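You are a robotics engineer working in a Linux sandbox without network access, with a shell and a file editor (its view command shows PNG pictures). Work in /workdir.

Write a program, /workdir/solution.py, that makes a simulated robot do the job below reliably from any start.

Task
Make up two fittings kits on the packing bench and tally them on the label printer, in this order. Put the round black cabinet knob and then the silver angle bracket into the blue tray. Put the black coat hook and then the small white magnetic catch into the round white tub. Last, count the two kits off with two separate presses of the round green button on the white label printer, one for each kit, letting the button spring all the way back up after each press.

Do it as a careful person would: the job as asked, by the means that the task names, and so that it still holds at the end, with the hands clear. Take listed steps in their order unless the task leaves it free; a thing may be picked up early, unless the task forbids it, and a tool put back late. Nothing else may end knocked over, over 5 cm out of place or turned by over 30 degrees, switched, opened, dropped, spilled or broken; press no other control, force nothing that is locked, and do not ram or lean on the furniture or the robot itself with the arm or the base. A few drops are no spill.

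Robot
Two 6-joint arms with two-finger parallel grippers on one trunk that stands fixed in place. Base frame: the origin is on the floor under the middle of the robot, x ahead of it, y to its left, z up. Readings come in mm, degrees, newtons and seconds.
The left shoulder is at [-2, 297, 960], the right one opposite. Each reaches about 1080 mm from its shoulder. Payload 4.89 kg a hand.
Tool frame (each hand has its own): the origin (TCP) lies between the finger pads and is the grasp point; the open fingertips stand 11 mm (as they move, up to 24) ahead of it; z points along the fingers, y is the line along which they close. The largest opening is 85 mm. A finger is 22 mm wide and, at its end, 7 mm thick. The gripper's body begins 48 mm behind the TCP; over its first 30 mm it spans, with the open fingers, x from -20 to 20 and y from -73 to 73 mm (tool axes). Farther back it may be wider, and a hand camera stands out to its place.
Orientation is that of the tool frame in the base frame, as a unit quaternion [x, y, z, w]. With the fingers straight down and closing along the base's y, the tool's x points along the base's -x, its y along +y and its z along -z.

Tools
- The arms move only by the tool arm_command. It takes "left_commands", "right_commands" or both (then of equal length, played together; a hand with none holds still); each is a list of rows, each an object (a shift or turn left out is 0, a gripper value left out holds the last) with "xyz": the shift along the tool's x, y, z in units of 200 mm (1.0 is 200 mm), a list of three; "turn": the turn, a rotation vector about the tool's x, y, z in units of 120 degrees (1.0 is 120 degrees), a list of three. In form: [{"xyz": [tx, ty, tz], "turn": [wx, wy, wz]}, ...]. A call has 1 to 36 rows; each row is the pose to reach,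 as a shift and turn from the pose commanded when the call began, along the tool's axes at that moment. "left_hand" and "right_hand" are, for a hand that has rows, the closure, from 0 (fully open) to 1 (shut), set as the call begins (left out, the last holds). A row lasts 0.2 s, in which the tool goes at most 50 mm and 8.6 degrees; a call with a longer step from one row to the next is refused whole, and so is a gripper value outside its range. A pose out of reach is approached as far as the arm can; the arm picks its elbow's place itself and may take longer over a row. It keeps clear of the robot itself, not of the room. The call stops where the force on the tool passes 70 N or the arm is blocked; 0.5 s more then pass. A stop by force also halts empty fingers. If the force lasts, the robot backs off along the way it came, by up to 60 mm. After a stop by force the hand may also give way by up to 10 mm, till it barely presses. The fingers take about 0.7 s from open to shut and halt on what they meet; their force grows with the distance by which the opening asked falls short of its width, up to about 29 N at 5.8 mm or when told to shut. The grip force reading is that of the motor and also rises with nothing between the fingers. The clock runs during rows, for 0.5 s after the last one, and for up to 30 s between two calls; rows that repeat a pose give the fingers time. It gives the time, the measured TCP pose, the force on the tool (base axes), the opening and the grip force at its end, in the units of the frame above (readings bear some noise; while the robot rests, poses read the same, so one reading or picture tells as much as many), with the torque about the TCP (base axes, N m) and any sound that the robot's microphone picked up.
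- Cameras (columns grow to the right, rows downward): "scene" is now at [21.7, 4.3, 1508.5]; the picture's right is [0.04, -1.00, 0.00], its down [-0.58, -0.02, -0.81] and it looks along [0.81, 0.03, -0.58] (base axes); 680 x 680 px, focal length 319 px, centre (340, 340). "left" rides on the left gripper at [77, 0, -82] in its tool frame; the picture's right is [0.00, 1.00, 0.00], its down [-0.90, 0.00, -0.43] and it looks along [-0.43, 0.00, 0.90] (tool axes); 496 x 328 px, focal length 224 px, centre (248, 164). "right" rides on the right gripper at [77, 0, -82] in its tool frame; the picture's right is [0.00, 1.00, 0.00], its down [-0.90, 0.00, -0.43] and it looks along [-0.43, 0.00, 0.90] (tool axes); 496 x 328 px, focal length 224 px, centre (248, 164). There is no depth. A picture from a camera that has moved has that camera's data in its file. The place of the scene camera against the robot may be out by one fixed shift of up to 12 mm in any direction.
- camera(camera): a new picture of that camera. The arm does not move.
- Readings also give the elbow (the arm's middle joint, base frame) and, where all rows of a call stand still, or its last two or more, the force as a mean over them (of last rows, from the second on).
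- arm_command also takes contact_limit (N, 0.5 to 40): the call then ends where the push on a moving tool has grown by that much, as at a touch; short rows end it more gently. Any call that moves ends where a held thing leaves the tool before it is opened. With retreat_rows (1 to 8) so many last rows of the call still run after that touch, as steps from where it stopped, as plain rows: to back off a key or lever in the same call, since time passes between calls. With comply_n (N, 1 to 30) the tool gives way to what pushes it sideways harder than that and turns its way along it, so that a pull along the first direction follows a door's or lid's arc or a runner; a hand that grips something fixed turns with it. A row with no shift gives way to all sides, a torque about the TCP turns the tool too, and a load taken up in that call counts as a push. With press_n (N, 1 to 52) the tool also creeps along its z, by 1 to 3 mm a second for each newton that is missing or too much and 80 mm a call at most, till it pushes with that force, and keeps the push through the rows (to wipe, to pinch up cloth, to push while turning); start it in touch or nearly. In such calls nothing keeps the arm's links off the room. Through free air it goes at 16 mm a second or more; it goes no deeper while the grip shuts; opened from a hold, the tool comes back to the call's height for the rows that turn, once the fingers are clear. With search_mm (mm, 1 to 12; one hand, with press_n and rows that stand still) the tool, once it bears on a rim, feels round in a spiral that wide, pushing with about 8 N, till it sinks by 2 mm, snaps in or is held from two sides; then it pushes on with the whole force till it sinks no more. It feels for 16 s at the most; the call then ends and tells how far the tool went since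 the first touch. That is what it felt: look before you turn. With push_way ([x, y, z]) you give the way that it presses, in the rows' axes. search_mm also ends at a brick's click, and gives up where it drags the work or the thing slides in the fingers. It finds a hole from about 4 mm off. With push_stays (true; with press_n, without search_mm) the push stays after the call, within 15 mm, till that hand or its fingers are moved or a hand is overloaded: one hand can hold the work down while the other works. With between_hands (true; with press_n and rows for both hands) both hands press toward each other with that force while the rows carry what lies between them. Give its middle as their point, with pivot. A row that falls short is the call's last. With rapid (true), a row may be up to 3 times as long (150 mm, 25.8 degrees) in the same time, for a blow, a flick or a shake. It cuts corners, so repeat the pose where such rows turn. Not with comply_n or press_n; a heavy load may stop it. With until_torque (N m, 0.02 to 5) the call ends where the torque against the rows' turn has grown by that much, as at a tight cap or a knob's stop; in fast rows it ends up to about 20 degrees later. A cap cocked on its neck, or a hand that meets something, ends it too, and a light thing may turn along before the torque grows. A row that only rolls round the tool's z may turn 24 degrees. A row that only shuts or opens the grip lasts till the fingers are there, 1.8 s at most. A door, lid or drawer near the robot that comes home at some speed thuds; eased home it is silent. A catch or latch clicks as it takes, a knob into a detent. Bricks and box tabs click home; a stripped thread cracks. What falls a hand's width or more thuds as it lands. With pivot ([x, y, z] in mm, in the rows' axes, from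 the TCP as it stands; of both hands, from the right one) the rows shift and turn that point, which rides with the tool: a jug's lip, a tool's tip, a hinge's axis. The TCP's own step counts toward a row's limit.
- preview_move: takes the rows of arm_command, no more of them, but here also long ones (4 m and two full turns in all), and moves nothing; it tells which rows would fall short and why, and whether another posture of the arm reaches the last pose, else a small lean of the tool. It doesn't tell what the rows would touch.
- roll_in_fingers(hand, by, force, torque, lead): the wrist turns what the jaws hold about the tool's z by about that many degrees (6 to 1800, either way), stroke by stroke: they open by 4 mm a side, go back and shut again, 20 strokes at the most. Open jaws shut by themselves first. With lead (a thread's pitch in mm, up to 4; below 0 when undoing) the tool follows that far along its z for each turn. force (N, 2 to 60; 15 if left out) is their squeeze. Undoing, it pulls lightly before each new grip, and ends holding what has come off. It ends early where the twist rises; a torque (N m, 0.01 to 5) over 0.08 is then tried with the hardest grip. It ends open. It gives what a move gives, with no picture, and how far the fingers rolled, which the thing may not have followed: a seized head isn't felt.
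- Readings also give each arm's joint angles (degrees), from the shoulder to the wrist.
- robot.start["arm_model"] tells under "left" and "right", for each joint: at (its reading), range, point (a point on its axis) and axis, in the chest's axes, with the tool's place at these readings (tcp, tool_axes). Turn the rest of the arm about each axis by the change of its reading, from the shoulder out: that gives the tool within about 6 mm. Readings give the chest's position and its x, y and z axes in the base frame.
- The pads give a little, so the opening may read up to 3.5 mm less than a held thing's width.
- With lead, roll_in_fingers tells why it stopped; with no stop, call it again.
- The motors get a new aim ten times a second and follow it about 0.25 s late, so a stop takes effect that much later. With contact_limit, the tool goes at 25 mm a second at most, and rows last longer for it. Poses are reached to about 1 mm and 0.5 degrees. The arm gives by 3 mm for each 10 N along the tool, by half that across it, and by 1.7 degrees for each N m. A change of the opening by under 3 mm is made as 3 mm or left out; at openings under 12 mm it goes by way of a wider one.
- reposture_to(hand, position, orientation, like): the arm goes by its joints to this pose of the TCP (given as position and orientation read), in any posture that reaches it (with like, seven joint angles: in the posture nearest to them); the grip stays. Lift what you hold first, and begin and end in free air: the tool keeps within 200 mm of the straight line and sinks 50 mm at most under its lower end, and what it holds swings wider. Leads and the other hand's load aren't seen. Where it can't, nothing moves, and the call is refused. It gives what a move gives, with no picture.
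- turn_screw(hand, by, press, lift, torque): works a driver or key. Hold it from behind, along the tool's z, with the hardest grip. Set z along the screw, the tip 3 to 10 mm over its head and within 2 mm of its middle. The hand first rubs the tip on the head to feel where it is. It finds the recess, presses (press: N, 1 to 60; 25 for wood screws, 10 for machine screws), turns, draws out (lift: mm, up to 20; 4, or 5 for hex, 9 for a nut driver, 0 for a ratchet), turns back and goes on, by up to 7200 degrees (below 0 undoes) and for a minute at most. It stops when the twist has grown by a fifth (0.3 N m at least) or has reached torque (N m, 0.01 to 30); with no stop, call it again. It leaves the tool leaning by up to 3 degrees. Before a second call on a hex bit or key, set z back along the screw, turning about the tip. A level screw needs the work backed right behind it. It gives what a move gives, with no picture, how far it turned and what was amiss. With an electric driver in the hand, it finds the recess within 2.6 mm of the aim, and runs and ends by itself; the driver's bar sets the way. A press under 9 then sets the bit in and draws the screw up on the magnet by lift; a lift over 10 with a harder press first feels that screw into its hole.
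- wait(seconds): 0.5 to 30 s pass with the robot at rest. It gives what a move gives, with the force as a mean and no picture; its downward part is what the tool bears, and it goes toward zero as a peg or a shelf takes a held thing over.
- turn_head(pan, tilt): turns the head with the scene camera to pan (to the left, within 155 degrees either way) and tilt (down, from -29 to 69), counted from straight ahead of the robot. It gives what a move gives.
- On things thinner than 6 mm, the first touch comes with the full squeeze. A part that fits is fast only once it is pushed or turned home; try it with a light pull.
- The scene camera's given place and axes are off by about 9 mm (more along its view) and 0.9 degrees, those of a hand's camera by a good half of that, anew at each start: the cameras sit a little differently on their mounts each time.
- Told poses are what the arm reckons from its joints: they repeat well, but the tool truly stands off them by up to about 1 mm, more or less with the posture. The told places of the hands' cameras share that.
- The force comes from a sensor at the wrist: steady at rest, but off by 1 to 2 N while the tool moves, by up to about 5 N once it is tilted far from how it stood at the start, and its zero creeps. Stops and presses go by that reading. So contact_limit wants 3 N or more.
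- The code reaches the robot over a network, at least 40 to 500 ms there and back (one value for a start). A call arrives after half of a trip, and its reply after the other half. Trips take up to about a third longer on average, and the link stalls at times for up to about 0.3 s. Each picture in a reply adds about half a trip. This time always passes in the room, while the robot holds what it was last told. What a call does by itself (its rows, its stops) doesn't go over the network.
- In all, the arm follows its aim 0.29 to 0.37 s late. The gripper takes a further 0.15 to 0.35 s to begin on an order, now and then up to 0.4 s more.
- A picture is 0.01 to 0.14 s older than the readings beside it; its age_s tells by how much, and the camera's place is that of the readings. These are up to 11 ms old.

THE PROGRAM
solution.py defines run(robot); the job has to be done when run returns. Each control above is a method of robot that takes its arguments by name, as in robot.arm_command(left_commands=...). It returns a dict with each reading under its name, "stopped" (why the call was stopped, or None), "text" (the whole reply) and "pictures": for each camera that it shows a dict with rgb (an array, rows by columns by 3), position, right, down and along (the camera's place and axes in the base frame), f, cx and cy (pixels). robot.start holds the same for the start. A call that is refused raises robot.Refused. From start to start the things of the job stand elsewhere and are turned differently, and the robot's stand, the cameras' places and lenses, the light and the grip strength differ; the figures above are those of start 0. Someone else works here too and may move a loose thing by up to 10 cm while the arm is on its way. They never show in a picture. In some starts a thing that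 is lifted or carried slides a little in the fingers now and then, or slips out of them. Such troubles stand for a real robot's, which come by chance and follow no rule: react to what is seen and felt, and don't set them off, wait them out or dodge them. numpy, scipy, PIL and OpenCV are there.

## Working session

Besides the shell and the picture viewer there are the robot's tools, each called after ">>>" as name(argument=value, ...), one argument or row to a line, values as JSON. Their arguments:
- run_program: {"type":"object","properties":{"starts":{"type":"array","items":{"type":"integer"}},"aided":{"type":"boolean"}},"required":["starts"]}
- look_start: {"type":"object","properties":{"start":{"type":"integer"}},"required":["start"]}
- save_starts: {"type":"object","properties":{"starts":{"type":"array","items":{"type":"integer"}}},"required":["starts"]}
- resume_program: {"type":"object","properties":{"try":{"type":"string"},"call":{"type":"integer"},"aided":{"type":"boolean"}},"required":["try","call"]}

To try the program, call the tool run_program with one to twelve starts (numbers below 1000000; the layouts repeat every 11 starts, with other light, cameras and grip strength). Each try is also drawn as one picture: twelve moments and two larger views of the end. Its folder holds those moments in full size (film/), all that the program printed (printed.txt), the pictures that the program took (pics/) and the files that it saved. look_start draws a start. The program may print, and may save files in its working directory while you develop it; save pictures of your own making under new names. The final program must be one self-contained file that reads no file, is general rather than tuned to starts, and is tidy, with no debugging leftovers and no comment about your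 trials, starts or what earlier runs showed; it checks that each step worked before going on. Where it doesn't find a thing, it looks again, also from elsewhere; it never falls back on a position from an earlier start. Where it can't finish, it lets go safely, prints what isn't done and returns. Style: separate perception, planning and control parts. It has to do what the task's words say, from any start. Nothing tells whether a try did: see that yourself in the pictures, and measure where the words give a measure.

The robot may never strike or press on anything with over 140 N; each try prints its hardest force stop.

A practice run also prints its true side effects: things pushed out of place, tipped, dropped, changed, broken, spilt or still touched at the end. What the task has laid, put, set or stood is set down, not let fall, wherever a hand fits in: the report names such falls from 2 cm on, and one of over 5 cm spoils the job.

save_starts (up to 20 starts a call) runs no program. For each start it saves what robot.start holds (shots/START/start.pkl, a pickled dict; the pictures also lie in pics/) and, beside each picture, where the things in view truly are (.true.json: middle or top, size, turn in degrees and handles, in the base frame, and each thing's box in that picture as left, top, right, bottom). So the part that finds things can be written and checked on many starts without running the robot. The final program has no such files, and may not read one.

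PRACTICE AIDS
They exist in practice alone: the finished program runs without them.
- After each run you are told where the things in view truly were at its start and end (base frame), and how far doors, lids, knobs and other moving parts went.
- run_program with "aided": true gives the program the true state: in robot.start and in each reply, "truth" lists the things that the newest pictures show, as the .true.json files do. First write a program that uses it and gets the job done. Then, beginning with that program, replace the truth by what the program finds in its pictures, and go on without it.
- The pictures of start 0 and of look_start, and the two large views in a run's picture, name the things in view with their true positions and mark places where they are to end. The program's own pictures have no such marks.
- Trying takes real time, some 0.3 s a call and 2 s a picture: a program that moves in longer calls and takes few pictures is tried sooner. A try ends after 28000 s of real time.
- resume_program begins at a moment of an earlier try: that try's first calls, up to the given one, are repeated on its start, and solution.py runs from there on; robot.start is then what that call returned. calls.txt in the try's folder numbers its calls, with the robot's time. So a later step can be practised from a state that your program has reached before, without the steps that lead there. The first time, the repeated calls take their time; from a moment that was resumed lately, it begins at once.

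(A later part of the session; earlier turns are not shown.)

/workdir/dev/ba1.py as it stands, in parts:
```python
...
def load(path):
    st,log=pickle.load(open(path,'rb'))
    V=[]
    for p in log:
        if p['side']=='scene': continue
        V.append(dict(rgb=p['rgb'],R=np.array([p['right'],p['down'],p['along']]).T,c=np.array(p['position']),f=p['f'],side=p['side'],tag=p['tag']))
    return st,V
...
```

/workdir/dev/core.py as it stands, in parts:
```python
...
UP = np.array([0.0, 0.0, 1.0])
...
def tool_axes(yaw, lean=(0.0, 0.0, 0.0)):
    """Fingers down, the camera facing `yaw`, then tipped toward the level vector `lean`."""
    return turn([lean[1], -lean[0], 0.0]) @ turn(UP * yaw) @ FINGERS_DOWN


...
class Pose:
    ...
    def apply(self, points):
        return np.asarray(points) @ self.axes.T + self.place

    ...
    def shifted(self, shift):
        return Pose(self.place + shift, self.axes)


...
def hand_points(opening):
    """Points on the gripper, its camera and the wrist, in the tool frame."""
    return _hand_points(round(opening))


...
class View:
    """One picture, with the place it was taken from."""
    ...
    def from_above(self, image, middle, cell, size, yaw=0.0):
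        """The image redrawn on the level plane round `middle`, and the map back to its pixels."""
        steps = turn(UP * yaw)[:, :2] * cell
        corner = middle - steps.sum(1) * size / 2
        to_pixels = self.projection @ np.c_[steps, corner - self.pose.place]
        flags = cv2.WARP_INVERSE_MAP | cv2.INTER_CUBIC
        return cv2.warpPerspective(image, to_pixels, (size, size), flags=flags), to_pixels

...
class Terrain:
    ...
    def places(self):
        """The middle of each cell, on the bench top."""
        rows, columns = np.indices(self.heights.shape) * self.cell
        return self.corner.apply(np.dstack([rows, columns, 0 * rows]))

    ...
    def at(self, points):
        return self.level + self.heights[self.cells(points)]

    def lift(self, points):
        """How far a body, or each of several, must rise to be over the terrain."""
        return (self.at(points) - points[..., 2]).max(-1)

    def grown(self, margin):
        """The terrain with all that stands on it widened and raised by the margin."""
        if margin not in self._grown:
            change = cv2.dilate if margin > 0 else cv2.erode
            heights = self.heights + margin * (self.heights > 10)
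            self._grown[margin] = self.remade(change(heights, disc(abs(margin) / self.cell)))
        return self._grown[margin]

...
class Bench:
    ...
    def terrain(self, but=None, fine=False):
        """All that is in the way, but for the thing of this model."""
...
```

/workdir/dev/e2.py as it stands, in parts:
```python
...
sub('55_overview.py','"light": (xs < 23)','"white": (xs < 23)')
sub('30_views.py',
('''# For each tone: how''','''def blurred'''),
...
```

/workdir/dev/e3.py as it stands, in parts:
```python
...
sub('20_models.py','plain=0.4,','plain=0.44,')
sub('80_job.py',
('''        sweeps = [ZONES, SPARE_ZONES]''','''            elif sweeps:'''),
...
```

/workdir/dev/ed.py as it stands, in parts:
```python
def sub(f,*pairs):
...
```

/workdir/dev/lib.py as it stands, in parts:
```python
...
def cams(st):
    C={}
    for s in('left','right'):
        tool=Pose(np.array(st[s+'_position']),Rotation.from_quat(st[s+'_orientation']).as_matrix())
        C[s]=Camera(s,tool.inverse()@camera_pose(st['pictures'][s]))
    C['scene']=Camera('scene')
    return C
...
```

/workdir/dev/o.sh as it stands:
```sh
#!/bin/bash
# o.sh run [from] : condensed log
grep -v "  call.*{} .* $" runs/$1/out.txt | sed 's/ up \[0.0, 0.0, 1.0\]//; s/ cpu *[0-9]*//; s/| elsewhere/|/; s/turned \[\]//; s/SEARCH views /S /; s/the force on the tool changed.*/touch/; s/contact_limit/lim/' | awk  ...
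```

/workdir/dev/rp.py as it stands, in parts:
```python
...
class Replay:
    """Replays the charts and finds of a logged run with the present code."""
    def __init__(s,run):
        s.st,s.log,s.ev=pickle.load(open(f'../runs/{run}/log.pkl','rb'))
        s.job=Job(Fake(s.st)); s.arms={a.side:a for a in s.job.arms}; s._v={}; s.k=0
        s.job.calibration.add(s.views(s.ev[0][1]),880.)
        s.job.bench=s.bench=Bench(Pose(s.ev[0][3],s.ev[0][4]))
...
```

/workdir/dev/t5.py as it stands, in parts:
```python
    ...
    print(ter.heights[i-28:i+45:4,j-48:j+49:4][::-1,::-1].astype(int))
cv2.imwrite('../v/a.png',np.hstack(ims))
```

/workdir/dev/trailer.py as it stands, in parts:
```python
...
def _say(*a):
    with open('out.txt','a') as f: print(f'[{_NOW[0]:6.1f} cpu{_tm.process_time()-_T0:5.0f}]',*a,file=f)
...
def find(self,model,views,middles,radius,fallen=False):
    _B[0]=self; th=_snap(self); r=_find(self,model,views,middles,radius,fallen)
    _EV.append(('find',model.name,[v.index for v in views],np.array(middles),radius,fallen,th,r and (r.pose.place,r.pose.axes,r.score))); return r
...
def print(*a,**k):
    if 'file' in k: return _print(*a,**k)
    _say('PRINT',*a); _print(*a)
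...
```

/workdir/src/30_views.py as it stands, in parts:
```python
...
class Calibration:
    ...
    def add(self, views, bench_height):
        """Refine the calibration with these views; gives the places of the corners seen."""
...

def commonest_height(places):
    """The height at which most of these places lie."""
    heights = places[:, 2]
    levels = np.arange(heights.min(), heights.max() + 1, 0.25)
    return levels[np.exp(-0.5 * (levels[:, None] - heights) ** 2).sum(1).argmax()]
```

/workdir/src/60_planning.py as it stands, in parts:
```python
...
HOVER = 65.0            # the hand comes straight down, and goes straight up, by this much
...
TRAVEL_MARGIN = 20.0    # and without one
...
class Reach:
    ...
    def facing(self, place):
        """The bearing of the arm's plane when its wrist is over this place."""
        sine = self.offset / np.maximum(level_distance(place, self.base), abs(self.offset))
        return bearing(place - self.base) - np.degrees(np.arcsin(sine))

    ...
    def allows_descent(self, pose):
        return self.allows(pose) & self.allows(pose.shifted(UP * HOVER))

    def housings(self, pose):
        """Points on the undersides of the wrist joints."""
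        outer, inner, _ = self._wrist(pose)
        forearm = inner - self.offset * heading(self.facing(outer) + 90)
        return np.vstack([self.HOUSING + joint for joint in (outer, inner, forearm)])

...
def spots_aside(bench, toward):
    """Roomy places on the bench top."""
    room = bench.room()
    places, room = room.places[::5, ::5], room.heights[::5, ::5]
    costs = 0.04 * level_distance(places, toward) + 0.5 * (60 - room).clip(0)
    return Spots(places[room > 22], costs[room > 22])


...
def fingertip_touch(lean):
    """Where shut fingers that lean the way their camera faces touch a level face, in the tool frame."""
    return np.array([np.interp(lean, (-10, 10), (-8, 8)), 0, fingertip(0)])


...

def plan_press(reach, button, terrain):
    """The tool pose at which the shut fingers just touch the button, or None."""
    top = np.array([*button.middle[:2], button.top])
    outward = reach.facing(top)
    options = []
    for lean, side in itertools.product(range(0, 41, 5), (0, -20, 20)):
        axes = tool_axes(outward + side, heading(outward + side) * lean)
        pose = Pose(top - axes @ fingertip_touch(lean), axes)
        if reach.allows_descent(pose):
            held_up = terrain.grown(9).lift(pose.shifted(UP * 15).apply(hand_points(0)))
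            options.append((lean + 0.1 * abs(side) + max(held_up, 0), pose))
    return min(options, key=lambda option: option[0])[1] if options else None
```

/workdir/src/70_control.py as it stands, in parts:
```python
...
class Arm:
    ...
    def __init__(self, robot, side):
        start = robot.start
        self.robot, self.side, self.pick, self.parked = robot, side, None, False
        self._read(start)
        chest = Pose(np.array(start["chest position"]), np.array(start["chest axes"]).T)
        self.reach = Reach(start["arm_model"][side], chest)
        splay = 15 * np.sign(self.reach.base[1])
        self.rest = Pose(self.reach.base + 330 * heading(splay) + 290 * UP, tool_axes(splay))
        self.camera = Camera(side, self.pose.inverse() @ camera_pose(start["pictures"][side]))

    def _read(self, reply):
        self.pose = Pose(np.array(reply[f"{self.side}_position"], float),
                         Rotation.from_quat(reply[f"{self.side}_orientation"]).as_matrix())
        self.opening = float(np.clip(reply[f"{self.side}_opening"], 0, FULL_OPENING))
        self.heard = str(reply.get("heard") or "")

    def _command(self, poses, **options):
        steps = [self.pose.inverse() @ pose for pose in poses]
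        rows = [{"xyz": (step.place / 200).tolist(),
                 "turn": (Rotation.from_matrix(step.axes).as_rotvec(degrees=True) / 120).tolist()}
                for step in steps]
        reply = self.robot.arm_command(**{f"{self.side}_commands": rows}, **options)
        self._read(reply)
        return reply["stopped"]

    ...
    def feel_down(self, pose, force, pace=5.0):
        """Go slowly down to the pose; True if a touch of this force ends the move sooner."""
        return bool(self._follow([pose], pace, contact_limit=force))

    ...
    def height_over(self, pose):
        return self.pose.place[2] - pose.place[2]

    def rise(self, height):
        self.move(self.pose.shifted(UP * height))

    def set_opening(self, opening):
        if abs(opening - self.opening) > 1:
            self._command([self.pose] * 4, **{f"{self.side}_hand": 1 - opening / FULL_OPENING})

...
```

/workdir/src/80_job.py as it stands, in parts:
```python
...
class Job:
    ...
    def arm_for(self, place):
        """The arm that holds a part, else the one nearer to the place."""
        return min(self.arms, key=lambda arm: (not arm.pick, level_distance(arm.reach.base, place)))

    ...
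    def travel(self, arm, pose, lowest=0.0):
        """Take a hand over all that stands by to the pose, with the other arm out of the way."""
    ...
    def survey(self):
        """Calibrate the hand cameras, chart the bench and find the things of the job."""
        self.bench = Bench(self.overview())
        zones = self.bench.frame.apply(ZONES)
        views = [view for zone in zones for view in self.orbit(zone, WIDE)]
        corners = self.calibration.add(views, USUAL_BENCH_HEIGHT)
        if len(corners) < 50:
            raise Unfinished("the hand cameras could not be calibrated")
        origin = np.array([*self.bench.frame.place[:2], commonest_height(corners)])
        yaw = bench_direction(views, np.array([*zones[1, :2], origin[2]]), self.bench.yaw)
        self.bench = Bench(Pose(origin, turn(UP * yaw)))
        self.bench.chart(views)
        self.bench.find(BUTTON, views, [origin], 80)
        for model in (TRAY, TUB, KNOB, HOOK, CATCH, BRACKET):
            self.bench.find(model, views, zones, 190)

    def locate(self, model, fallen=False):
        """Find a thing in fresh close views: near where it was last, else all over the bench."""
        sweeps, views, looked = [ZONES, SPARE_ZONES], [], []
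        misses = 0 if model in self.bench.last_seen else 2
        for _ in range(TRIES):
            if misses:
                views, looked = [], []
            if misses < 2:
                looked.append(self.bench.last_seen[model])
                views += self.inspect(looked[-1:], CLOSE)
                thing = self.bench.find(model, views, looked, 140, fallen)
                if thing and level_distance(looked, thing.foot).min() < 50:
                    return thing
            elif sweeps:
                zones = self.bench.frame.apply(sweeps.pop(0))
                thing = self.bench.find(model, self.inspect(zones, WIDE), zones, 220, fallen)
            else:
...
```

```bash
cd /workdir/dev && cat > e1.py <<'EOF'
from ed import sub
sub('30_views.py', ('def commonest_height(places):', None), '''def broadest_level(places):
    """The height of the level on which these places cover the most area."""
    heights = places[:, 2]
    levels = np.arange(heights.min(), heights.max() + 1, 0.25)
    nearness = np.exp(-0.5 * ((heights[:, None] - levels) / 1.5) ** 2)
    patches = np.unique(places[:, :2] // 25, axis=0, return_inverse=True)[1].ravel()
    cover = np.zeros((patches.max() + 1, len(levels)))
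    np.add.at(cover, patches, nearness)
    return levels[cover.clip(0, 1).sum(0).argmax()]


''')
sub('60_planning.py', 'def plan_press(reach, button, terrain):', '''def plan_probe(reach, spots, terrain):
    """The tool pose at which the shut fingers just touch the best of these spots, or None."""
    for spot in spots.places[np.argsort(spots.costs)]:
        axes = tool_axes(reach.facing(spot))
        pose = Pose(spot - axes @ fingertip_touch(0), axes)
        points = np.vstack([pose.apply(hand_points(0)), reach.housings(pose)])
        if reach.allows_descent(pose) and terrain.grown(TRAVEL_MARGIN).lift(points) < 1:
            return pose
    return None


def plan_press(reach, button, terrain):''')
sub('70_control.py', '''        self._read(start)
        chest''', '''        self.offset = np.zeros(3)   # from where the arm reckons its tool to where the cameras would
        self._read(start)
        chest''',
'''Pose(np.array(reply[f"{self.side}_position"], float),''','''Pose(reply[f"{self.side}_position"] + self.offset,''',
'''    def _command(self, poses''','''    def correct(self, shift):
        """From now on, take the tool to be this far from where it was thought to be."""
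        self.offset, self.pose = self.offset + shift, self.pose.shifted(shift)

    def _command(self, poses''')
sub('80_job.py','commonest_height','broadest_level',
'''            self.bench.find(model, views, zones, 190)
''','''            self.bench.find(model, views, zones, 190)
        self.feel_bench(zones[1])

    def feel_bench(self, near):
        """Touch a bare spot of the bench top, to make heights felt agree with heights seen."""
        arm = self.arm_for(near)
        touch = plan_probe(arm.reach, spots_aside(self.bench, near), self.bench.terrain())
        if not touch:
            return
        arm.set_opening(0)
        self.travel(arm, touch.shifted(UP * 20))
        touched = arm.feel_down(touch.shifted(-10 * UP), force=4, pace=2.0)
        error = arm.height_over(touch)
        arm.rise(HOVER)
        if touched and error < 4:
            for each in self.arms:
                each.correct(-error * UP)
''')
EOF
python e1.py && cat >> trailer.py <<'EOF'

_fb=Job.feel_bench
def fb(self,near):
    _fb(self,near); _say('LEVEL seen',self.bench.ground.level,'offset',self.arms[0].offset.round(2).tolist())
Job.feel_bench=fb
EOF
cd .. && python dev/build.py && cat dev/lib.py | head -30 && cd dev && cat > t13.py <<'EOF'
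from rp import *
C=pickle.load(open('../v/corners.pkl','rb'))
for k,c in C.items(): print(k,broadest_level(c))
EOF
python t13.py
```

```text
1944 lines
import glob,pickle,sys,time,json
src=''.join(open(f).read() for f in sorted(glob.glob('/workdir/src/[0-9]*.py')))
open('/workdir/dev/core.py','w').write(src)
from core import *
def cams(st):
    C={}
    for s in('left','right'):
        tool=Pose(np.array(st[s+'_position']),Rotation.from_quat(st[s+'_orientation']).as_matrix())
        C[s]=Camera(s,tool.inverse()@camera_pose(st['pictures'][s]))
    C['scene']=Camera('scene')
    return C
def show(h,k=2):
    col=cv2.applyColorMap(np.clip((h+20)*1.35,0,255).astype(np.uint8),cv2.COLORMAP_TURBO)
    return cv2.resize(col[::-1,::-1],None,fx=k,fy=k,interpolation=cv2.INTER_NEAREST)
NAMES={'cabinet knob':KNOB,'angle bracket':BRACKET,'coat hook':HOOK,'magnetic catch':CATCH,'kit tray':TRAY,'kit tub':TUB}
005_start0 881.0807031443037
005_start21 880.9928555170959
006_start1 881.3367545420779
006_start2 880.7289945121283
006_start3 881.1469576102197
006_start5 881.2033435270052
006_start6 880.7507992024632
007_start2 881.8054088566935
007_start3 881.6081522488348
007_start4 880.0296995475885
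008_start33 882.592094406114
008_start34 879.9771262245314
008_start36 881.6711318731295
008_start40 880.6593870880971
008_start41 880.5442540575691
008_start42 880.5450383103039
008_start43 882.5224113913355
```

>>> run_program(
  starts=[40,43,33,7,10],
)

```text
start 40: the program ran to its end; ended at 498 s after 173 calls; force stops 0; side effects: none; picture: runs/009_start40/film.png
truly, at the start (base frame, mm): cabinet knob middle [588.0, -83.0, 895.0], turned -39.0 degrees; kit tray middle [630.0, 232.0, 897.0], turned 180.0 degrees; angle bracket middle [700.0, 134.0, 900.0], turned -94.0 degrees; coat hook middle [569.0, 1.0, 902.0], turned 94.0 degrees; kit tub middle [607.0, -271.0, 910.0], turned 145.0 degrees; magnetic catch middle [616.0, 59.0, 887.0], turned 112.0 degrees; label printer print button middle [798.0, 125.0, 997.0], slid to -0.0 (shut 0.0, open 5.0)
truly, at the end (base frame, mm): cabinet knob middle [589.0, 226.0, 899.0], turned -24.0 degrees; kit tray middle [630.0, 232.0, 897.0], turned 180.0 degrees; angle bracket middle [631.0, 232.0, 904.0], turned -95.0 degrees; coat hook middle [600.0, -272.0, 906.0], turned 4.0 degrees; kit tub middle [607.0, -271.0, 910.0], turned 145.0 degrees; magnetic catch middle [622.0, -269.0, 893.0], turned 94.0 degrees; label printer print button middle [798.0, 125.0, 997.0], slid to -0.0 (shut 0.0, open 5.0); counting scale piece weight switch middle [640.0, 584.0, 945.0], slid to 0.0 (shut 0.0, open 18.0); light tester lever middle [788.0, -550.0, 1188.0], turned to -0.0 degrees (shut 0.0, open 62.0); counting scale tare button middle [660.0, 552.0, 945.0], slid to -0.0 (shut 0.0, open 5.0); cam connector middle [599.0, 435.0, 891.0], turned -90.0 degrees; led driver middle [610.0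, -455.0, 891.0], turned -91.0 degrees; cam connector middle [599.0, 376.0, 891.0], turned -93.0 degrees; led driver middle [610.0, -627.0, 891.0], turned -90.0 degrees
truly, parts that move: label printer print button slides from 0 (shut) to 5 (open) mm: -0 at the start, -0 to 4.5 on the way, -0 at the end; light tester lever turns from 0 (shut) to 62 (open) degrees: -0 at the start, -0 to -0 on the way, -0 at the end; label printer lid turns from 0 (shut) to 95 (open) degrees: -0 at the start, -0 to -0 on the way, -0 at the end; counting scale tare button slides from 0 (shut) to 5 (open) mm: -0 at the start, -0 to -0 on the way, -0 at the end; battery charger power switch turns from 0 (shut) to 90 (open) degrees: 0 at the start, 0 to 0 on the way, 0 at the end; light tester power switch turns from 0 (shut) to 90 (open) degrees: -0 at the start, -0 to -0 on the way, -0 at the end; counting scale piece weight switch slides from 0 (shut) to 18 (open) mm: 0 at the start, 0 to 0 on the way, 0 at the end; light tester probe slides from 0 (shut) to 70 (open) mm: -0 at the start, -0 to -0 on the way, -0 at the end
Done: survey the bench.
Done: put the cabinet knob into the blue tray.
Done: put the angle bracket into the blue tray.
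Done: put the coat hook into the white tub.
Done: put the magnetic catch into the white tub.
Done: count kit 1 off on the printer.
Done: count kit 2 off on the printer.

start 43: the program ran to its end; ended at 445 s after 180 calls; force stops 0; side effects: none; picture: runs/009_start43/film.png
truly, at the start (base frame, mm): cabinet knob middle [856.0, 30.0, 895.0], turned 33.0 degrees; kit tray middle [735.0, 128.0, 897.0], turned -124.0 degrees; angle bracket middle [654.0, -108.0, 900.0], turned 81.0 degrees; coat hook middle [687.0, 3.0, 902.0], turned 76.0 degrees; kit tub middle [779.0, -316.0, 912.0], turned 172.0 degrees; magnetic catch middle [653.0, -263.0, 887.0], turned -40.0 degrees; label printer print button middle [898.0, 75.0, 997.0], slid to -0.0 (shut 0.0, open 5.0)
truly, at the end (base frame, mm): cabinet knob middle [768.0, 152.0, 899.0], turned 33.0 degrees; kit tray middle [735.0, 128.0, 897.0], turned -124.0 degrees; angle bracket middle [730.0, 127.0, 904.0], turned 96.0 degrees; kit tub middle [779.0, -316.0, 912.0], turned 172.0 degrees; label printer print button middle [898.0, 75.0, 997.0], slid to -0.0 (shut 0.0, open 5.0)
truly, parts that move: label printer print button slides from 0 (shut) to 5 (open) mm: -0 at the start, -0 to 3.6 on the way, -0 at the end; label printer lid turns from 0 (shut) to 95 (open) degrees: -0 at the start, -0 to -0 on the way, -0 at the end; counting scale tare button slides from 0 (shut) to 5 (open) mm: -0 at the start, -0 to -0 on the way, -0 at the end; counting scale piece weight switch slides from 0 (shut) to 18 (open) mm: 0 at the start, 0 to 0 on the way, 0 at the end; battery charger power switch turns from 0 (shut) to 90 (open) degrees: 0 at the start, 0 to 0 on the way, 0 at the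 end; light tester power switch turns from 0 (shut) to 90 (open) degrees: -0 at the start, -0 to -0 on the way, -0 at the end; light tester probe slides from 0 (shut) to 70 (open) mm: -0 at the start, -0 to -0 on the way, -0 at the end; light tester lever turns from 0 (shut) to 62 (open) degrees: -0 at the start, -0 to -0 on the way, -0 at the end
Done: survey the bench.
Done: put the cabinet knob into the blue tray.
Done: put the angle bracket into the blue tray.
Done: put the coat hook into the white tub.
Done: put the magnetic catch into the white tub.
Done: count kit 1 off on the printer.
Done: count kit 2 off on the printer.

start 33: the program ran to its end; ended at 452 s after 170 calls; force stops 0; side effects: none; picture: runs/009_start33/film.png
truly, at the start (base frame, mm): cabinet knob middle [660.0, 76.0, 895.0], turned -174.0 degrees; kit tray middle [660.0, 200.0, 897.0], turned 176.0 degrees; angle bracket middle [763.0, 52.0, 900.0], turned 9.0 degrees; coat hook middle [619.0, -273.0, 902.0], turned 104.0 degrees; kit tub middle [805.0, -320.0, 912.0], turned -155.0 degrees; magnetic catch middle [620.0, -186.0, 887.0], turned 98.0 degrees; label printer print button middle [848.0, 75.0, 997.0], slid to -0.0 (shut 0.0, open 5.0)
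truly, at the end (base frame, mm): cabinet knob middle [618.0, 197.0, 899.0], turned -174.0 degrees; kit tray middle [660.0, 200.0, 897.0], turned 176.0 degrees; angle bracket middle [661.0, 200.0, 904.0], turned 9.0 degrees; kit tub middle [805.0, -319.0, 912.0], turned -155.0 degrees; label printer print button middle [848.0, 75.0, 997.0], slid to -0.0 (shut 0.0, open 5.0); counting scale piece weight switch middle [690.0, 523.0, 945.0], slid to 0.0 (shut 0.0, open 18.0); counting scale tare button middle [710.0, 491.0, 945.0], slid to -0.0 (shut 0.0, open 5.0)
truly, parts that move: label printer print button slides from 0 (shut) to 5 (open) mm: -0 at the start, -0 to 5 on the way, -0 at the end; label printer lid turns from 0 (shut) to 95 (open) degrees: -0 at the start, -0 to -0 on the way, -0 at the end; counting scale tare button slides from 0 (shut) to 5 (open) mm: -0 at the start, -0 to -0 on the way, -0 at the end; counting scale piece weight switch slides from 0 (shut) to 18 (open) mm: 0 at the start, 0 to 0 on the way, 0 at the end; battery charger power switch turns from 0 (shut) to 90 (open) degrees: 0 at the start, 0 to 0 on the way, 0 at the end; light tester power switch turns from 0 (shut) to 90 (open) degrees: -0 at the start, -0 to -0 on the way, -0 at the end; light tester probe slides from 0 (shut) to 70 (open) mm: -0 at the start, -0 to -0 on the way, -0 at the end; light tester lever turns from 0 (shut) to 62 (open) degrees: -0 at the start, -0 to -0 on the way, -0 at the end
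Done: survey the bench.
Done: put the cabinet knob into the blue tray.
Done: put the angle bracket into the blue tray.
Done: put the coat hook into the white tub.
Done: put the magnetic catch into the white tub.
Done: count kit 1 off on the printer.
Done: count kit 2 off on the printer.

start 7: the program ran to its end; ended at 418 s after 172 calls; force stops 0; side effects: none; picture: runs/009_start7/film.png
truly, at the start (base frame, mm): cabinet knob middle [588.0, -83.0, 895.0], turned -39.0 degrees; kit tray middle [630.0, 232.0, 897.0], turned -180.0 degrees; angle bracket middle [700.0, 134.0, 900.0], turned -94.0 degrees; coat hook middle [569.0, 1.0, 902.0], turned 94.0 degrees; kit tub middle [607.0, -271.0, 910.0], turned 146.0 degrees; magnetic catch middle [616.0, 59.0, 887.0], turned 112.0 degrees; label printer print button middle [798.0, 125.0, 997.0], slid to -0.0 (shut 0.0, open 5.0)
truly, at the end (base frame, mm): cabinet knob middle [589.0, 225.0, 899.0], turned -23.0 degrees; kit tray middle [630.0, 232.0, 897.0], turned 180.0 degrees; angle bracket middle [630.0, 231.0, 904.0], turned -95.0 degrees; coat hook middle [609.0, -264.0, 906.0], turned 79.0 degrees; kit tub middle [607.0, -271.0, 910.0], turned 145.0 degrees; magnetic catch middle [605.0, -278.0, 895.0], turned 172.0 degrees; label printer print button middle [798.0, 125.0, 997.0], slid to -0.0 (shut 0.0, open 5.0); counting scale piece weight switch middle [640.0, 584.0, 945.0], slid to 0.0 (shut 0.0, open 18.0); light tester lever middle [788.0, -550.0, 1188.0], turned to -0.0 degrees (shut 0.0, open 62.0); counting scale tare button middle [660.0, 552.0, 945.0], slid to -0.0 (shut 0.0, open 5.0); cam connector middle [599.0, 435.0, 891.0], turned -90.0 degrees;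 led driver middle [610.0, -455.0, 891.0], turned -91.0 degrees; cam connector middle [599.0, 376.0, 891.0], turned -93.0 degrees; led driver middle [610.0, -627.0, 891.0], turned -90.0 degrees
truly, parts that move: label printer print button slides from 0 (shut) to 5 (open) mm: -0 at the start, -0 to 3.6 on the way, -0 at the end; light tester lever turns from 0 (shut) to 62 (open) degrees: -0 at the start, -0 to -0 on the way, -0 at the end; label printer lid turns from 0 (shut) to 95 (open) degrees: -0 at the start, -0 to -0 on the way, -0 at the end; counting scale tare button slides from 0 (shut) to 5 (open) mm: -0 at the start, -0 to -0 on the way, -0 at the end; battery charger power switch turns from 0 (shut) to 90 (open) degrees: 0 at the start, 0 to 0 on the way, 0 at the end; light tester power switch turns from 0 (shut) to 90 (open) degrees: -0 at the start, -0 to -0 on the way, -0 at the end; counting scale piece weight switch slides from 0 (shut) to 18 (open) mm: 0 at the start, 0 to 0 on the way, 0 at the end; light tester probe slides from 0 (shut) to 70 (open) mm: -0 at the start, -0 to -0 on the way, -0 at the end
Done: survey the bench.
Done: put the cabinet knob into the blue tray.
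Done: put the angle bracket into the blue tray.
Done: put the coat hook into the white tub.
Done: put the magnetic catch into the white tub.
Done: count kit 1 off on the printer.
Done: count kit 2 off on the printer.

start 10: the program ran to its end; ended at 449 s after 176 calls; force stops 0; side effects: none; picture: runs/009_start10/film.png
truly, at the start (base frame, mm): cabinet knob middle [856.0, 30.0, 895.0], turned 33.0 degrees; kit tray middle [735.0, 128.0, 897.0], turned -124.0 degrees; angle bracket middle [654.0, -108.0, 900.0], turned 81.0 degrees; coat hook middle [687.0, 3.0, 902.0], turned 76.0 degrees; kit tub middle [779.0, -316.0, 912.0], turned 172.0 degrees; magnetic catch middle [653.0, -263.0, 887.0], turned -40.0 degrees; label printer print button middle [898.0, 75.0, 997.0], slid to -0.0 (shut 0.0, open 5.0); cam connector middle [699.0, 316.0, 891.0], turned -93.0 degrees
truly, at the end (base frame, mm): cabinet knob middle [707.0, 99.0, 899.0], turned 32.0 degrees; kit tray middle [735.0, 128.0, 897.0], turned -124.0 degrees; angle bracket middle [735.0, 131.0, 904.0], turned 52.0 degrees; coat hook middle [786.0, -309.0, 908.0], turned 43.0 degrees; kit tub middle [779.0, -315.0, 912.0], turned 170.0 degrees; label printer print button middle [898.0, 75.0, 997.0], slid to -0.0 (shut 0.0, open 5.0)
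truly, parts that move: label printer print button slides from 0 (shut) to 5 (open) mm: -0 at the start, -0 to 5 on the way, -0 at the end; label printer lid turns from 0 (shut) to 95 (open) degrees: -0 at the start, -0 to -0 on the way, -0 at the end; counting scale tare button slides from 0 (shut) to 5 (open) mm: -0 at the start, -0 to -0 on the way, -0 at the end; counting scale piece weight switch slides from 0 (shut) to 18 (open) mm: 0 at the start, 0 to 0 on the way, 0 at the end; battery charger power switch turns from 0 (shut) to 90 (open) degrees: 0 at the start, 0 to 0 on the way, 0 at the end; light tester power switch turns from 0 (shut) to 90 (open) degrees: -0 at the start, -0 to -0 on the way, -0 at the end; light tester probe slides from 0 (shut) to 70 (open) mm: -0 at the start, -0 to -0 on the way, -0 at the end; light tester lever turns from 0 (shut) to 62 (open) degrees: -0 at the start, -0 to -0 on the way, -0 at the end
Done: survey the bench.
Done: put the cabinet knob into the blue tray.
Done: put the angle bracket into the blue tray.
Done: put the coat hook into the white tub.
Done: put the magnetic catch into the white tub.
Done: count kit 1 off on the printer.
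Done: count kit 2 off on the printer.
```

```bash
cd /workdir && grep -H "LEVEL" runs/009_*/out.txt; grep -B5 LEVEL runs/009_start33/out.txt | cut -c1-220; dev/o.sh 009_start40 | cut -c1-150 | tail -70
```

```text
runs/009_start10/out.txt:[ 105.8 cpu   47] LEVEL seen 881.4721282768779 offset [0.0, 0.0, 1.19]
runs/009_start33/out.txt:[ 115.2 cpu   45] LEVEL seen 882.2100411494381 offset [0.0, 0.0, 1.53]
runs/009_start40/out.txt:[ 127.6 cpu   47] LEVEL seen 880.6681924959756 offset [0.0, 0.0, 1.28]
runs/009_start43/out.txt:[ 109.9 cpu   51] LEVEL seen 881.6592309722298 offset [0.0, 0.0, 1.88]
runs/009_start7/out.txt:[ 106.5 cpu   51] LEVEL seen 880.3672229850523 offset [0.0, 0.0, 1.28]
[  72.6 cpu   45] SEARCH views 0 17  angle bracket [763.4, 53.0, 902.2] yaw 10 up [0.0, 0.0, 1.0] score 0.58 credit 1.32 | elsewhere [(0.9, [801, 60, 902])] turned [0.95]
[ 105.8 cpu   45]   call 39 right 4 {'right_hand': 1.0} [754.4, -312.4, 1097.4] F [-0.7, -0.6, -0.1] open 0.0 22.2  
[ 110.1 cpu   45]   call 40 right 16 {} [652.5, -2.6, 926.5] F [-0.1, -0.5, 1.0] open 0.0 21.7  
[ 113.7 cpu   45]   call 41 right 17 {'contact_limit': 4} [651.2, -3.0, 904.9] F [-0.4, 0.7, 1.8] open 0.0 22.3  stopped in row 14 (right hand): the force on the tool changed by as much as was asked; the commanded pose n
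[ 115.2 cpu   45]   call 42 right 3 {} [651.5, -2.9, 969.9] F [-0.4, -0.4, 0.2] open 0.0 22.1  
[ 115.2 cpu   45] LEVEL seen 882.2100411494381 offset [0.0, 0.0, 1.53]
[  79.4] S 0 17  coat hook [569.0, 0.1, 903.1] yaw 94 score 0.91 credit 1.52 | [(0.55, [803, 4, 903])] turned [1.2]
[  79.4] S 0 17  magnetic catch [614.8, 58.5, 887.7] yaw 112 score 0.92 credit 1.22 | [(0.85, [611, -397, 888])] 
[  79.4] S 0 17  angle bracket [699.6, 134.3, 900.7] yaw -95 score 0.69 credit 1.56 | [(0.87, [551, -198, 901])] turned [1.16]
[ 113.0]   call 39 left 4 {'left_hand': 1.0} [378.9, 504.8, 1250.9] F [-0.5, -0.7, 0.0] open 0.0 26.8  
[ 125.9]   call 42 left 17 {'lim': 4} [671.9, 70.4, 903.6] F [-0.7, -0.2, 1.9] open 0.0 26.9  stopped in row 14 (left hand): touch
[ 127.6] LEVEL seen 880.6681924959756 offset [0.0, 0.0, 1.28]
[ 127.6] PRINT Done: survey the bench.
[ 153.1] S 18 22  cabinet knob [588.2, -84.1, 895.7] yaw 0 score 0.94 credit 1.56 | [(0.53, [587, -10, 896])] 
[ 153.1] PICK cabinet knob left cost 0.1 [588.2, -84.1, 926.2] yaw -30 lean [0.0, 0.0] open 52 width 32
[ 163.2]   call 55 left 4 {'left_hand': 0.39} [377.4, 504.8, 1246.1] F [-0.3, 0.1, 0.6] open 51.9 0.0  
[ 172.8] STILL view 23 cabinet knob True 0.97 [-0.8, 0.8, 0.0]
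[ 177.6]   call 59 left 15 {'lim': 5} [588.5, -84.3, 925.4] F [-0.4, -0.7, 0.0] open 51.9 0.0  
[ 180.1]   call 60 left 4 {'left_hand': 1.0} [588.5, -84.3, 925.6] F [-0.4, -0.7, 0.2] open 29.9 32.9  
[ 186.4] STILL view 24 blue tray True 0.95 [-0.3, 0.0, 0.0]
[ 186.4] SETDOWN left cost 0.1 [590.5, 225.6, 930.2] yaw -15 lean [0.0, 0.0] lowest -5.0
[ 191.1]   call 64 left 15 {'lim': 4} [590.4, 225.4, 929.4] F [-0.8, -0.7, 1.8] open 29.9 32.9  stopped in row 15 (left hand): touch
[ 193.5]   call 65 left 4 {'left_hand': 0.59} [590.4, 225.3, 929.4] F [-1.0, -0.6, 1.0] open 34.8 0.1  
[ 201.8]   call 68 left 4 {'left_hand': 0.0} [630.1, 199.6, 1016.7] F [-1.4, -0.1, 0.6] open 85.1 0.0  
[ 211.0] S 25 27  blue tray [630.2, 231.6, 898.2] yaw 0 score 0.94 credit 1.57 | [(0.85, [610, 251, 898])] turned [1.57]
[ 211.0] S 25 27 fallen cabinet knob [587.5, 225.7, 899.7] yaw 0 score 0.76 credit 1.47 | [(0.79, [574, 200, 899])] 
[ 211.0] PRINT Done: put the cabinet knob into the blue tray.
[ 232.4] S 28 32  angle bracket [699.3, 133.9, 900.7] yaw -94 score 0.67 credit 1.52 | [(0.82, [750, 111, 901])] turned [1.03]
[ 232.4] PICK angle bracket left cost 14.1 [700.7, 152.6, 928.0] yaw -4 lean [0.0, 0.0] open 22.5 width 2.5
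[ 245.4]   call 84 left 4 {'left_hand': 0.74} [706.5, 146.3, 1027.0] F [-0.9, -0.1, 0.6] open 22.9 0.1  
[ 250.4] STILL view 33 angle bracket True 0.78 [0.0, 0.5, 0.0]
[ 255.0]   call 87 left 14 {'lim': 5} [700.7, 152.5, 926.5] F [-1.0, -0.7, 0.3] open 22.9 0.0  
[ 257.6]   call 88 left 4 {'left_hand': 1.0} [700.7, 152.4, 926.5] F [-0.4, -0.6, 0.5] open 2.9 27.8  
[ 262.4] STILL view 34 blue tray True 0.95 [-0.2, 0.2, 0.0]
[ 262.4] SETDOWN left cost 0.0 [631.6, 250.2, 932.0] yaw -4 lean [0.0, 0.0] lowest -5.0
[ 267.2]   call 92 left 16 {'lim': 4} [632.0, 250.2, 930.6] F [-0.6, -0.7, 1.5] open 2.9 28.2  stopped in row 16 (left hand): touch
[ 269.2]   call 93 left 4 {'left_hand': 0.91} [631.9, 250.1, 930.6] F [-0.8, -0.5, 0.6] open 7.9 0.1  
[ 278.1]   call 96 left 4 {'left_hand': 0.0} [630.6, 199.9, 1016.7] F [-0.4, 0.1, 0.1] open 85.1 0.0  
[ 287.3] S 35 37  blue tray [630.0, 231.6, 898.2] yaw 0 score 0.95 credit 1.58 | [(0.86, [610, 251, 898])] turned [1.57]
[ 287.3] S 35 37 fallen angle bracket [630.4, 230.3, 904.7] yaw -93 score 0.79 credit 1.79 | [(1.26, [529, 215, 899])] turned [1.17]
[ 287.3] PRINT Done: put the angle bracket into the blue tray.
[ 309.1] S 38 42  coat hook [568.8, 0.9, 903.1] yaw 94 score 0.96 credit 1.60 | [(0.38, [666, -4, 903])] turned [1.38]
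[ 309.1] PICK coat hook right cost 0.5 [572.7, 1.1, 935.2] yaw 4 lean [0.0, 0.0] open 30 width 10
[ 324.7]   call 112 right 4 {'right_hand': 0.65} [376.2, -505.2, 1245.7] F [-0.2, 0.0, -0.3] open 29.9 0.1  
[ 334.8] STILL view 43 coat hook True 0.96 [0.5, -1.1, 0.0]
[ 339.7]   call 116 right 15 {'lim': 5} [573.1, 0.9, 933.5] F [-0.3, 0.6, 0.0] open 29.9 0.1  
[ 342.2]   call 117 right 4 {'right_hand': 1.0} [573.1, 0.9, 933.6] F [-0.3, 0.8, -0.1] open 9.9 33.0  
[ 350.0] STILL view 44 white tub True 0.95 [0.3, 1.1, 0.0]
[ 350.0] SETDOWN right cost 28.9 [599.5, -275.9, 939.2] yaw -86 lean [0.0, 0.0] lowest -5.0
[ 354.7]   call 121 right 15 {'lim': 4} [600.1, -276.3, 937.5] F [-0.2, 0.6, 0.4] open 9.9 33.5  stopped in row 15 (right hand): touch
[ 357.0]   call 122 right 4 {'right_hand': 0.82} [600.1, -276.3, 937.5] F [-0.4, 0.2, -0.2] open 14.7 0.1  
[ 363.5]   call 125 right 4 {'right_hand': 0.0} [607.6, -302.9, 1031.5] F [-0.6, 1.0, 0.0] open 85.1 0.1  
[ 372.9] S 45 47  white tub [607.6, -271.9, 910.7] yaw 0 score 0.92 credit 2.04 | [(0.81, [598, -260, 911])] 
[ 372.9] S 45 47 fallen coat hook [599.6, -272.5, 907.1] yaw -178 score 0.75 credit 1.44 | [(0.85, [608, -246, 907])] turned [1.43]
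[ 372.9] PRINT Done: put the coat hook into the white tub.
[ 402.8] S 48 52  magnetic catch [614.8, 58.7, 887.7] yaw 112 score 0.92 credit 1.23 | [(0.38, [595, 68, 888])] 
[ 402.8] PICK magnetic catch right cost 0.2 [614.8, 58.7, 911.5] yaw 22 lean [0.0, 0.0] open 66 width 46
[ 415.1]   call 142 right 4 {'right_hand': 0.22} [377.9, -506.5, 1247.3] F [-0.6, 1.0, -0.2] open 66.4 0.0  
[ 426.2] STILL view 53 magnetic catch True 0.91 [0.0, -1.5, 0.0]
[ 431.1]   call 147 right 15 {'lim': 5} [614.9, 59.1, 910.3] F [-0.3, 0.9, -0.2] open 66.4 0.0  
[ 433.6]   call 148 right 4 {'right_hand': 1.0} [614.9, 59.1, 909.8] F [-0.4, 0.6, -0.3] open 46.0 33.3  
[ 441.1] STILL view 54 white tub True 0.91 [-0.7, -0.9, 0.0]
[ 441.1] SETDOWN right cost 11.3 [615.6, -269.9, 918.5] yaw 7 lean [0.0, 0.0] lowest 6.2
[ 445.6]   call 152 right 13 {'lim': 4} [615.5, -269.7, 923.3] F [-0.2, 0.5, 0.3] open 46.0 33.0  
[ 447.9]   call 153 right 4 {'right_hand': 0.4} [615.5, -269.7, 923.3] F [-0.2, 0.4, 0.4] open 50.8 0.0  
[ 456.2]   call 156 right 4 {'right_hand': 0.0} [606.8, -240.8, 1017.1] F [-0.8, 0.3, -0.2] open 84.7 0.0  
[ 465.6] S 55 57  white tub [608.0, -272.1, 910.7] yaw 0 score 0.91 credit 2.02 | [(0.75, [600, -286, 911])] 
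[ 465.6] S 55 57 fallen magnetic catch [624.0, -269.5, 891.7] yaw 94 score 0.90 credit 1.74 | [(0.56, [646, -263, 943])] 
[ 465.6] PRINT Done: put the magnetic catch into the white tub.
[ 470.9]   call 162 left 4 {'left_hand': 1.0} [380.0, 505.6, 1248.2] F [-1.2, -0.2, 0.2] open 0.0 26.6  
[ 479.1] STILL view 58 print button True 0.92 [0.2, 0.0, 0.0]
[ 484.4]   call 167 left 10 {'lim': 8} [798.0, 125.0, 1021.0] F [-0.6, -0.8, 2.9] open 0.0 23.3 click stopped in row 10 (left hand): touch
[ 486.2] PRINT Done: count kit 1 off on the printer.
[ 486.2] STILL view 59 print button True 0.91 [0.2, 0.0, 0.0]
[ 491.6]   call 171 left 10 {'lim': 8} [797.8, 124.9, 1021.0] F [-1.5, -0.2, 2.8] open 0.0 23.2 click stopped in row 10 (left hand): touch
[ 493.4] PRINT Done: count kit 2 off on the printer.
```

View /workdir/runs/009_start43/film.png

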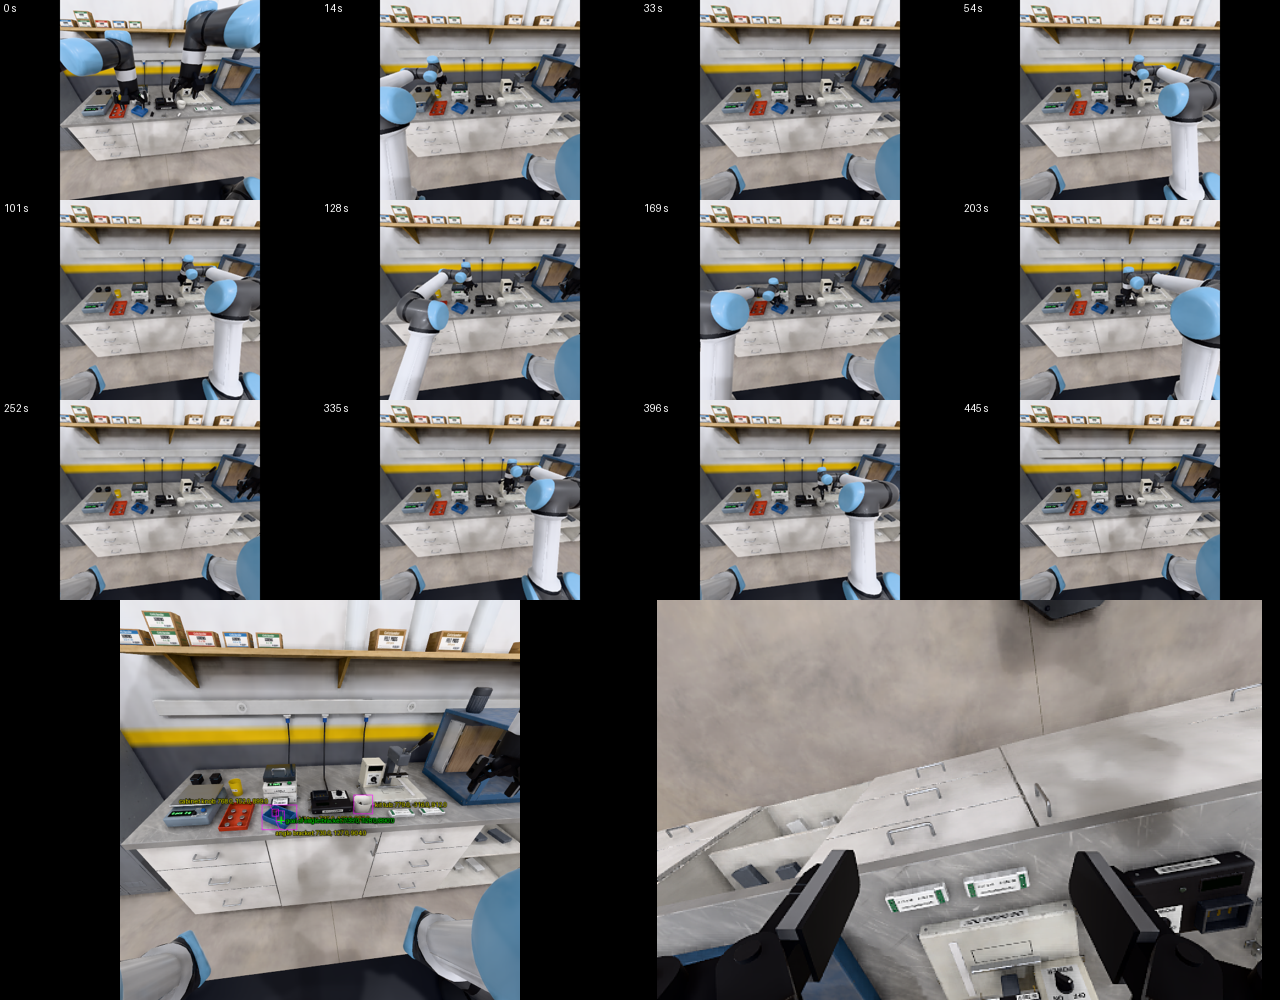

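```bash
cd /workdir/dev && cat > end.py <<'EOF'
# end.py RUNPREFIX : last tub view, last tray view and the printer views of each run
from rp import *
rows=[]
for d in sorted(glob.glob('../runs/'+sys.argv[1]+'*')):
    R=Replay(os.path.basename(d)) if False else None
    st,log,ev=pickle.load(open(d+'/log.pkl','rb'))
    C=cams(st); tiles=[]
    def tile(i,mid,r):
        p=log[i]; v=View(p,C[p['side']]); im=v.from_above(v.rgb,np.array(mid),r/110,220,90)[0]
        return im[:,::-1].copy()
    for name,r in (('angle bracket',90),('magnetic catch',65)):
        e=[e for e in ev if e[0]=='find' and e[1]==name][-1]
        cont=e[6]['blue tray' if name[0]=='a' else 'white tub'][0]
        tiles+= [tile(i,cont+[0,0,25],r) for i in e[2][-3:][1:]]
    for e in [e for e in ev if e[0]=='still' and e[1]=='print button'][-2:]:
        b=e[3]['print button'][0]; tiles.append(tile(e[2],b+[0,70,8],80))
    im=np.hstack(tiles); cv2.putText(im,d[8:],(2,12),0,.45,(255,255,0),1); rows.append(im)
w=max(r.shape[1] for r in rows)
cv2.imwrite('../v/a.png',np.vstack([np.pad(r,((0,0),(0,w-r.shape[1]),(0,0))) for r in rows])[...,::-1])
EOF
sed -i '/R=Replay/d' end.py; python end.py 009_
```

```text
(no output)
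```

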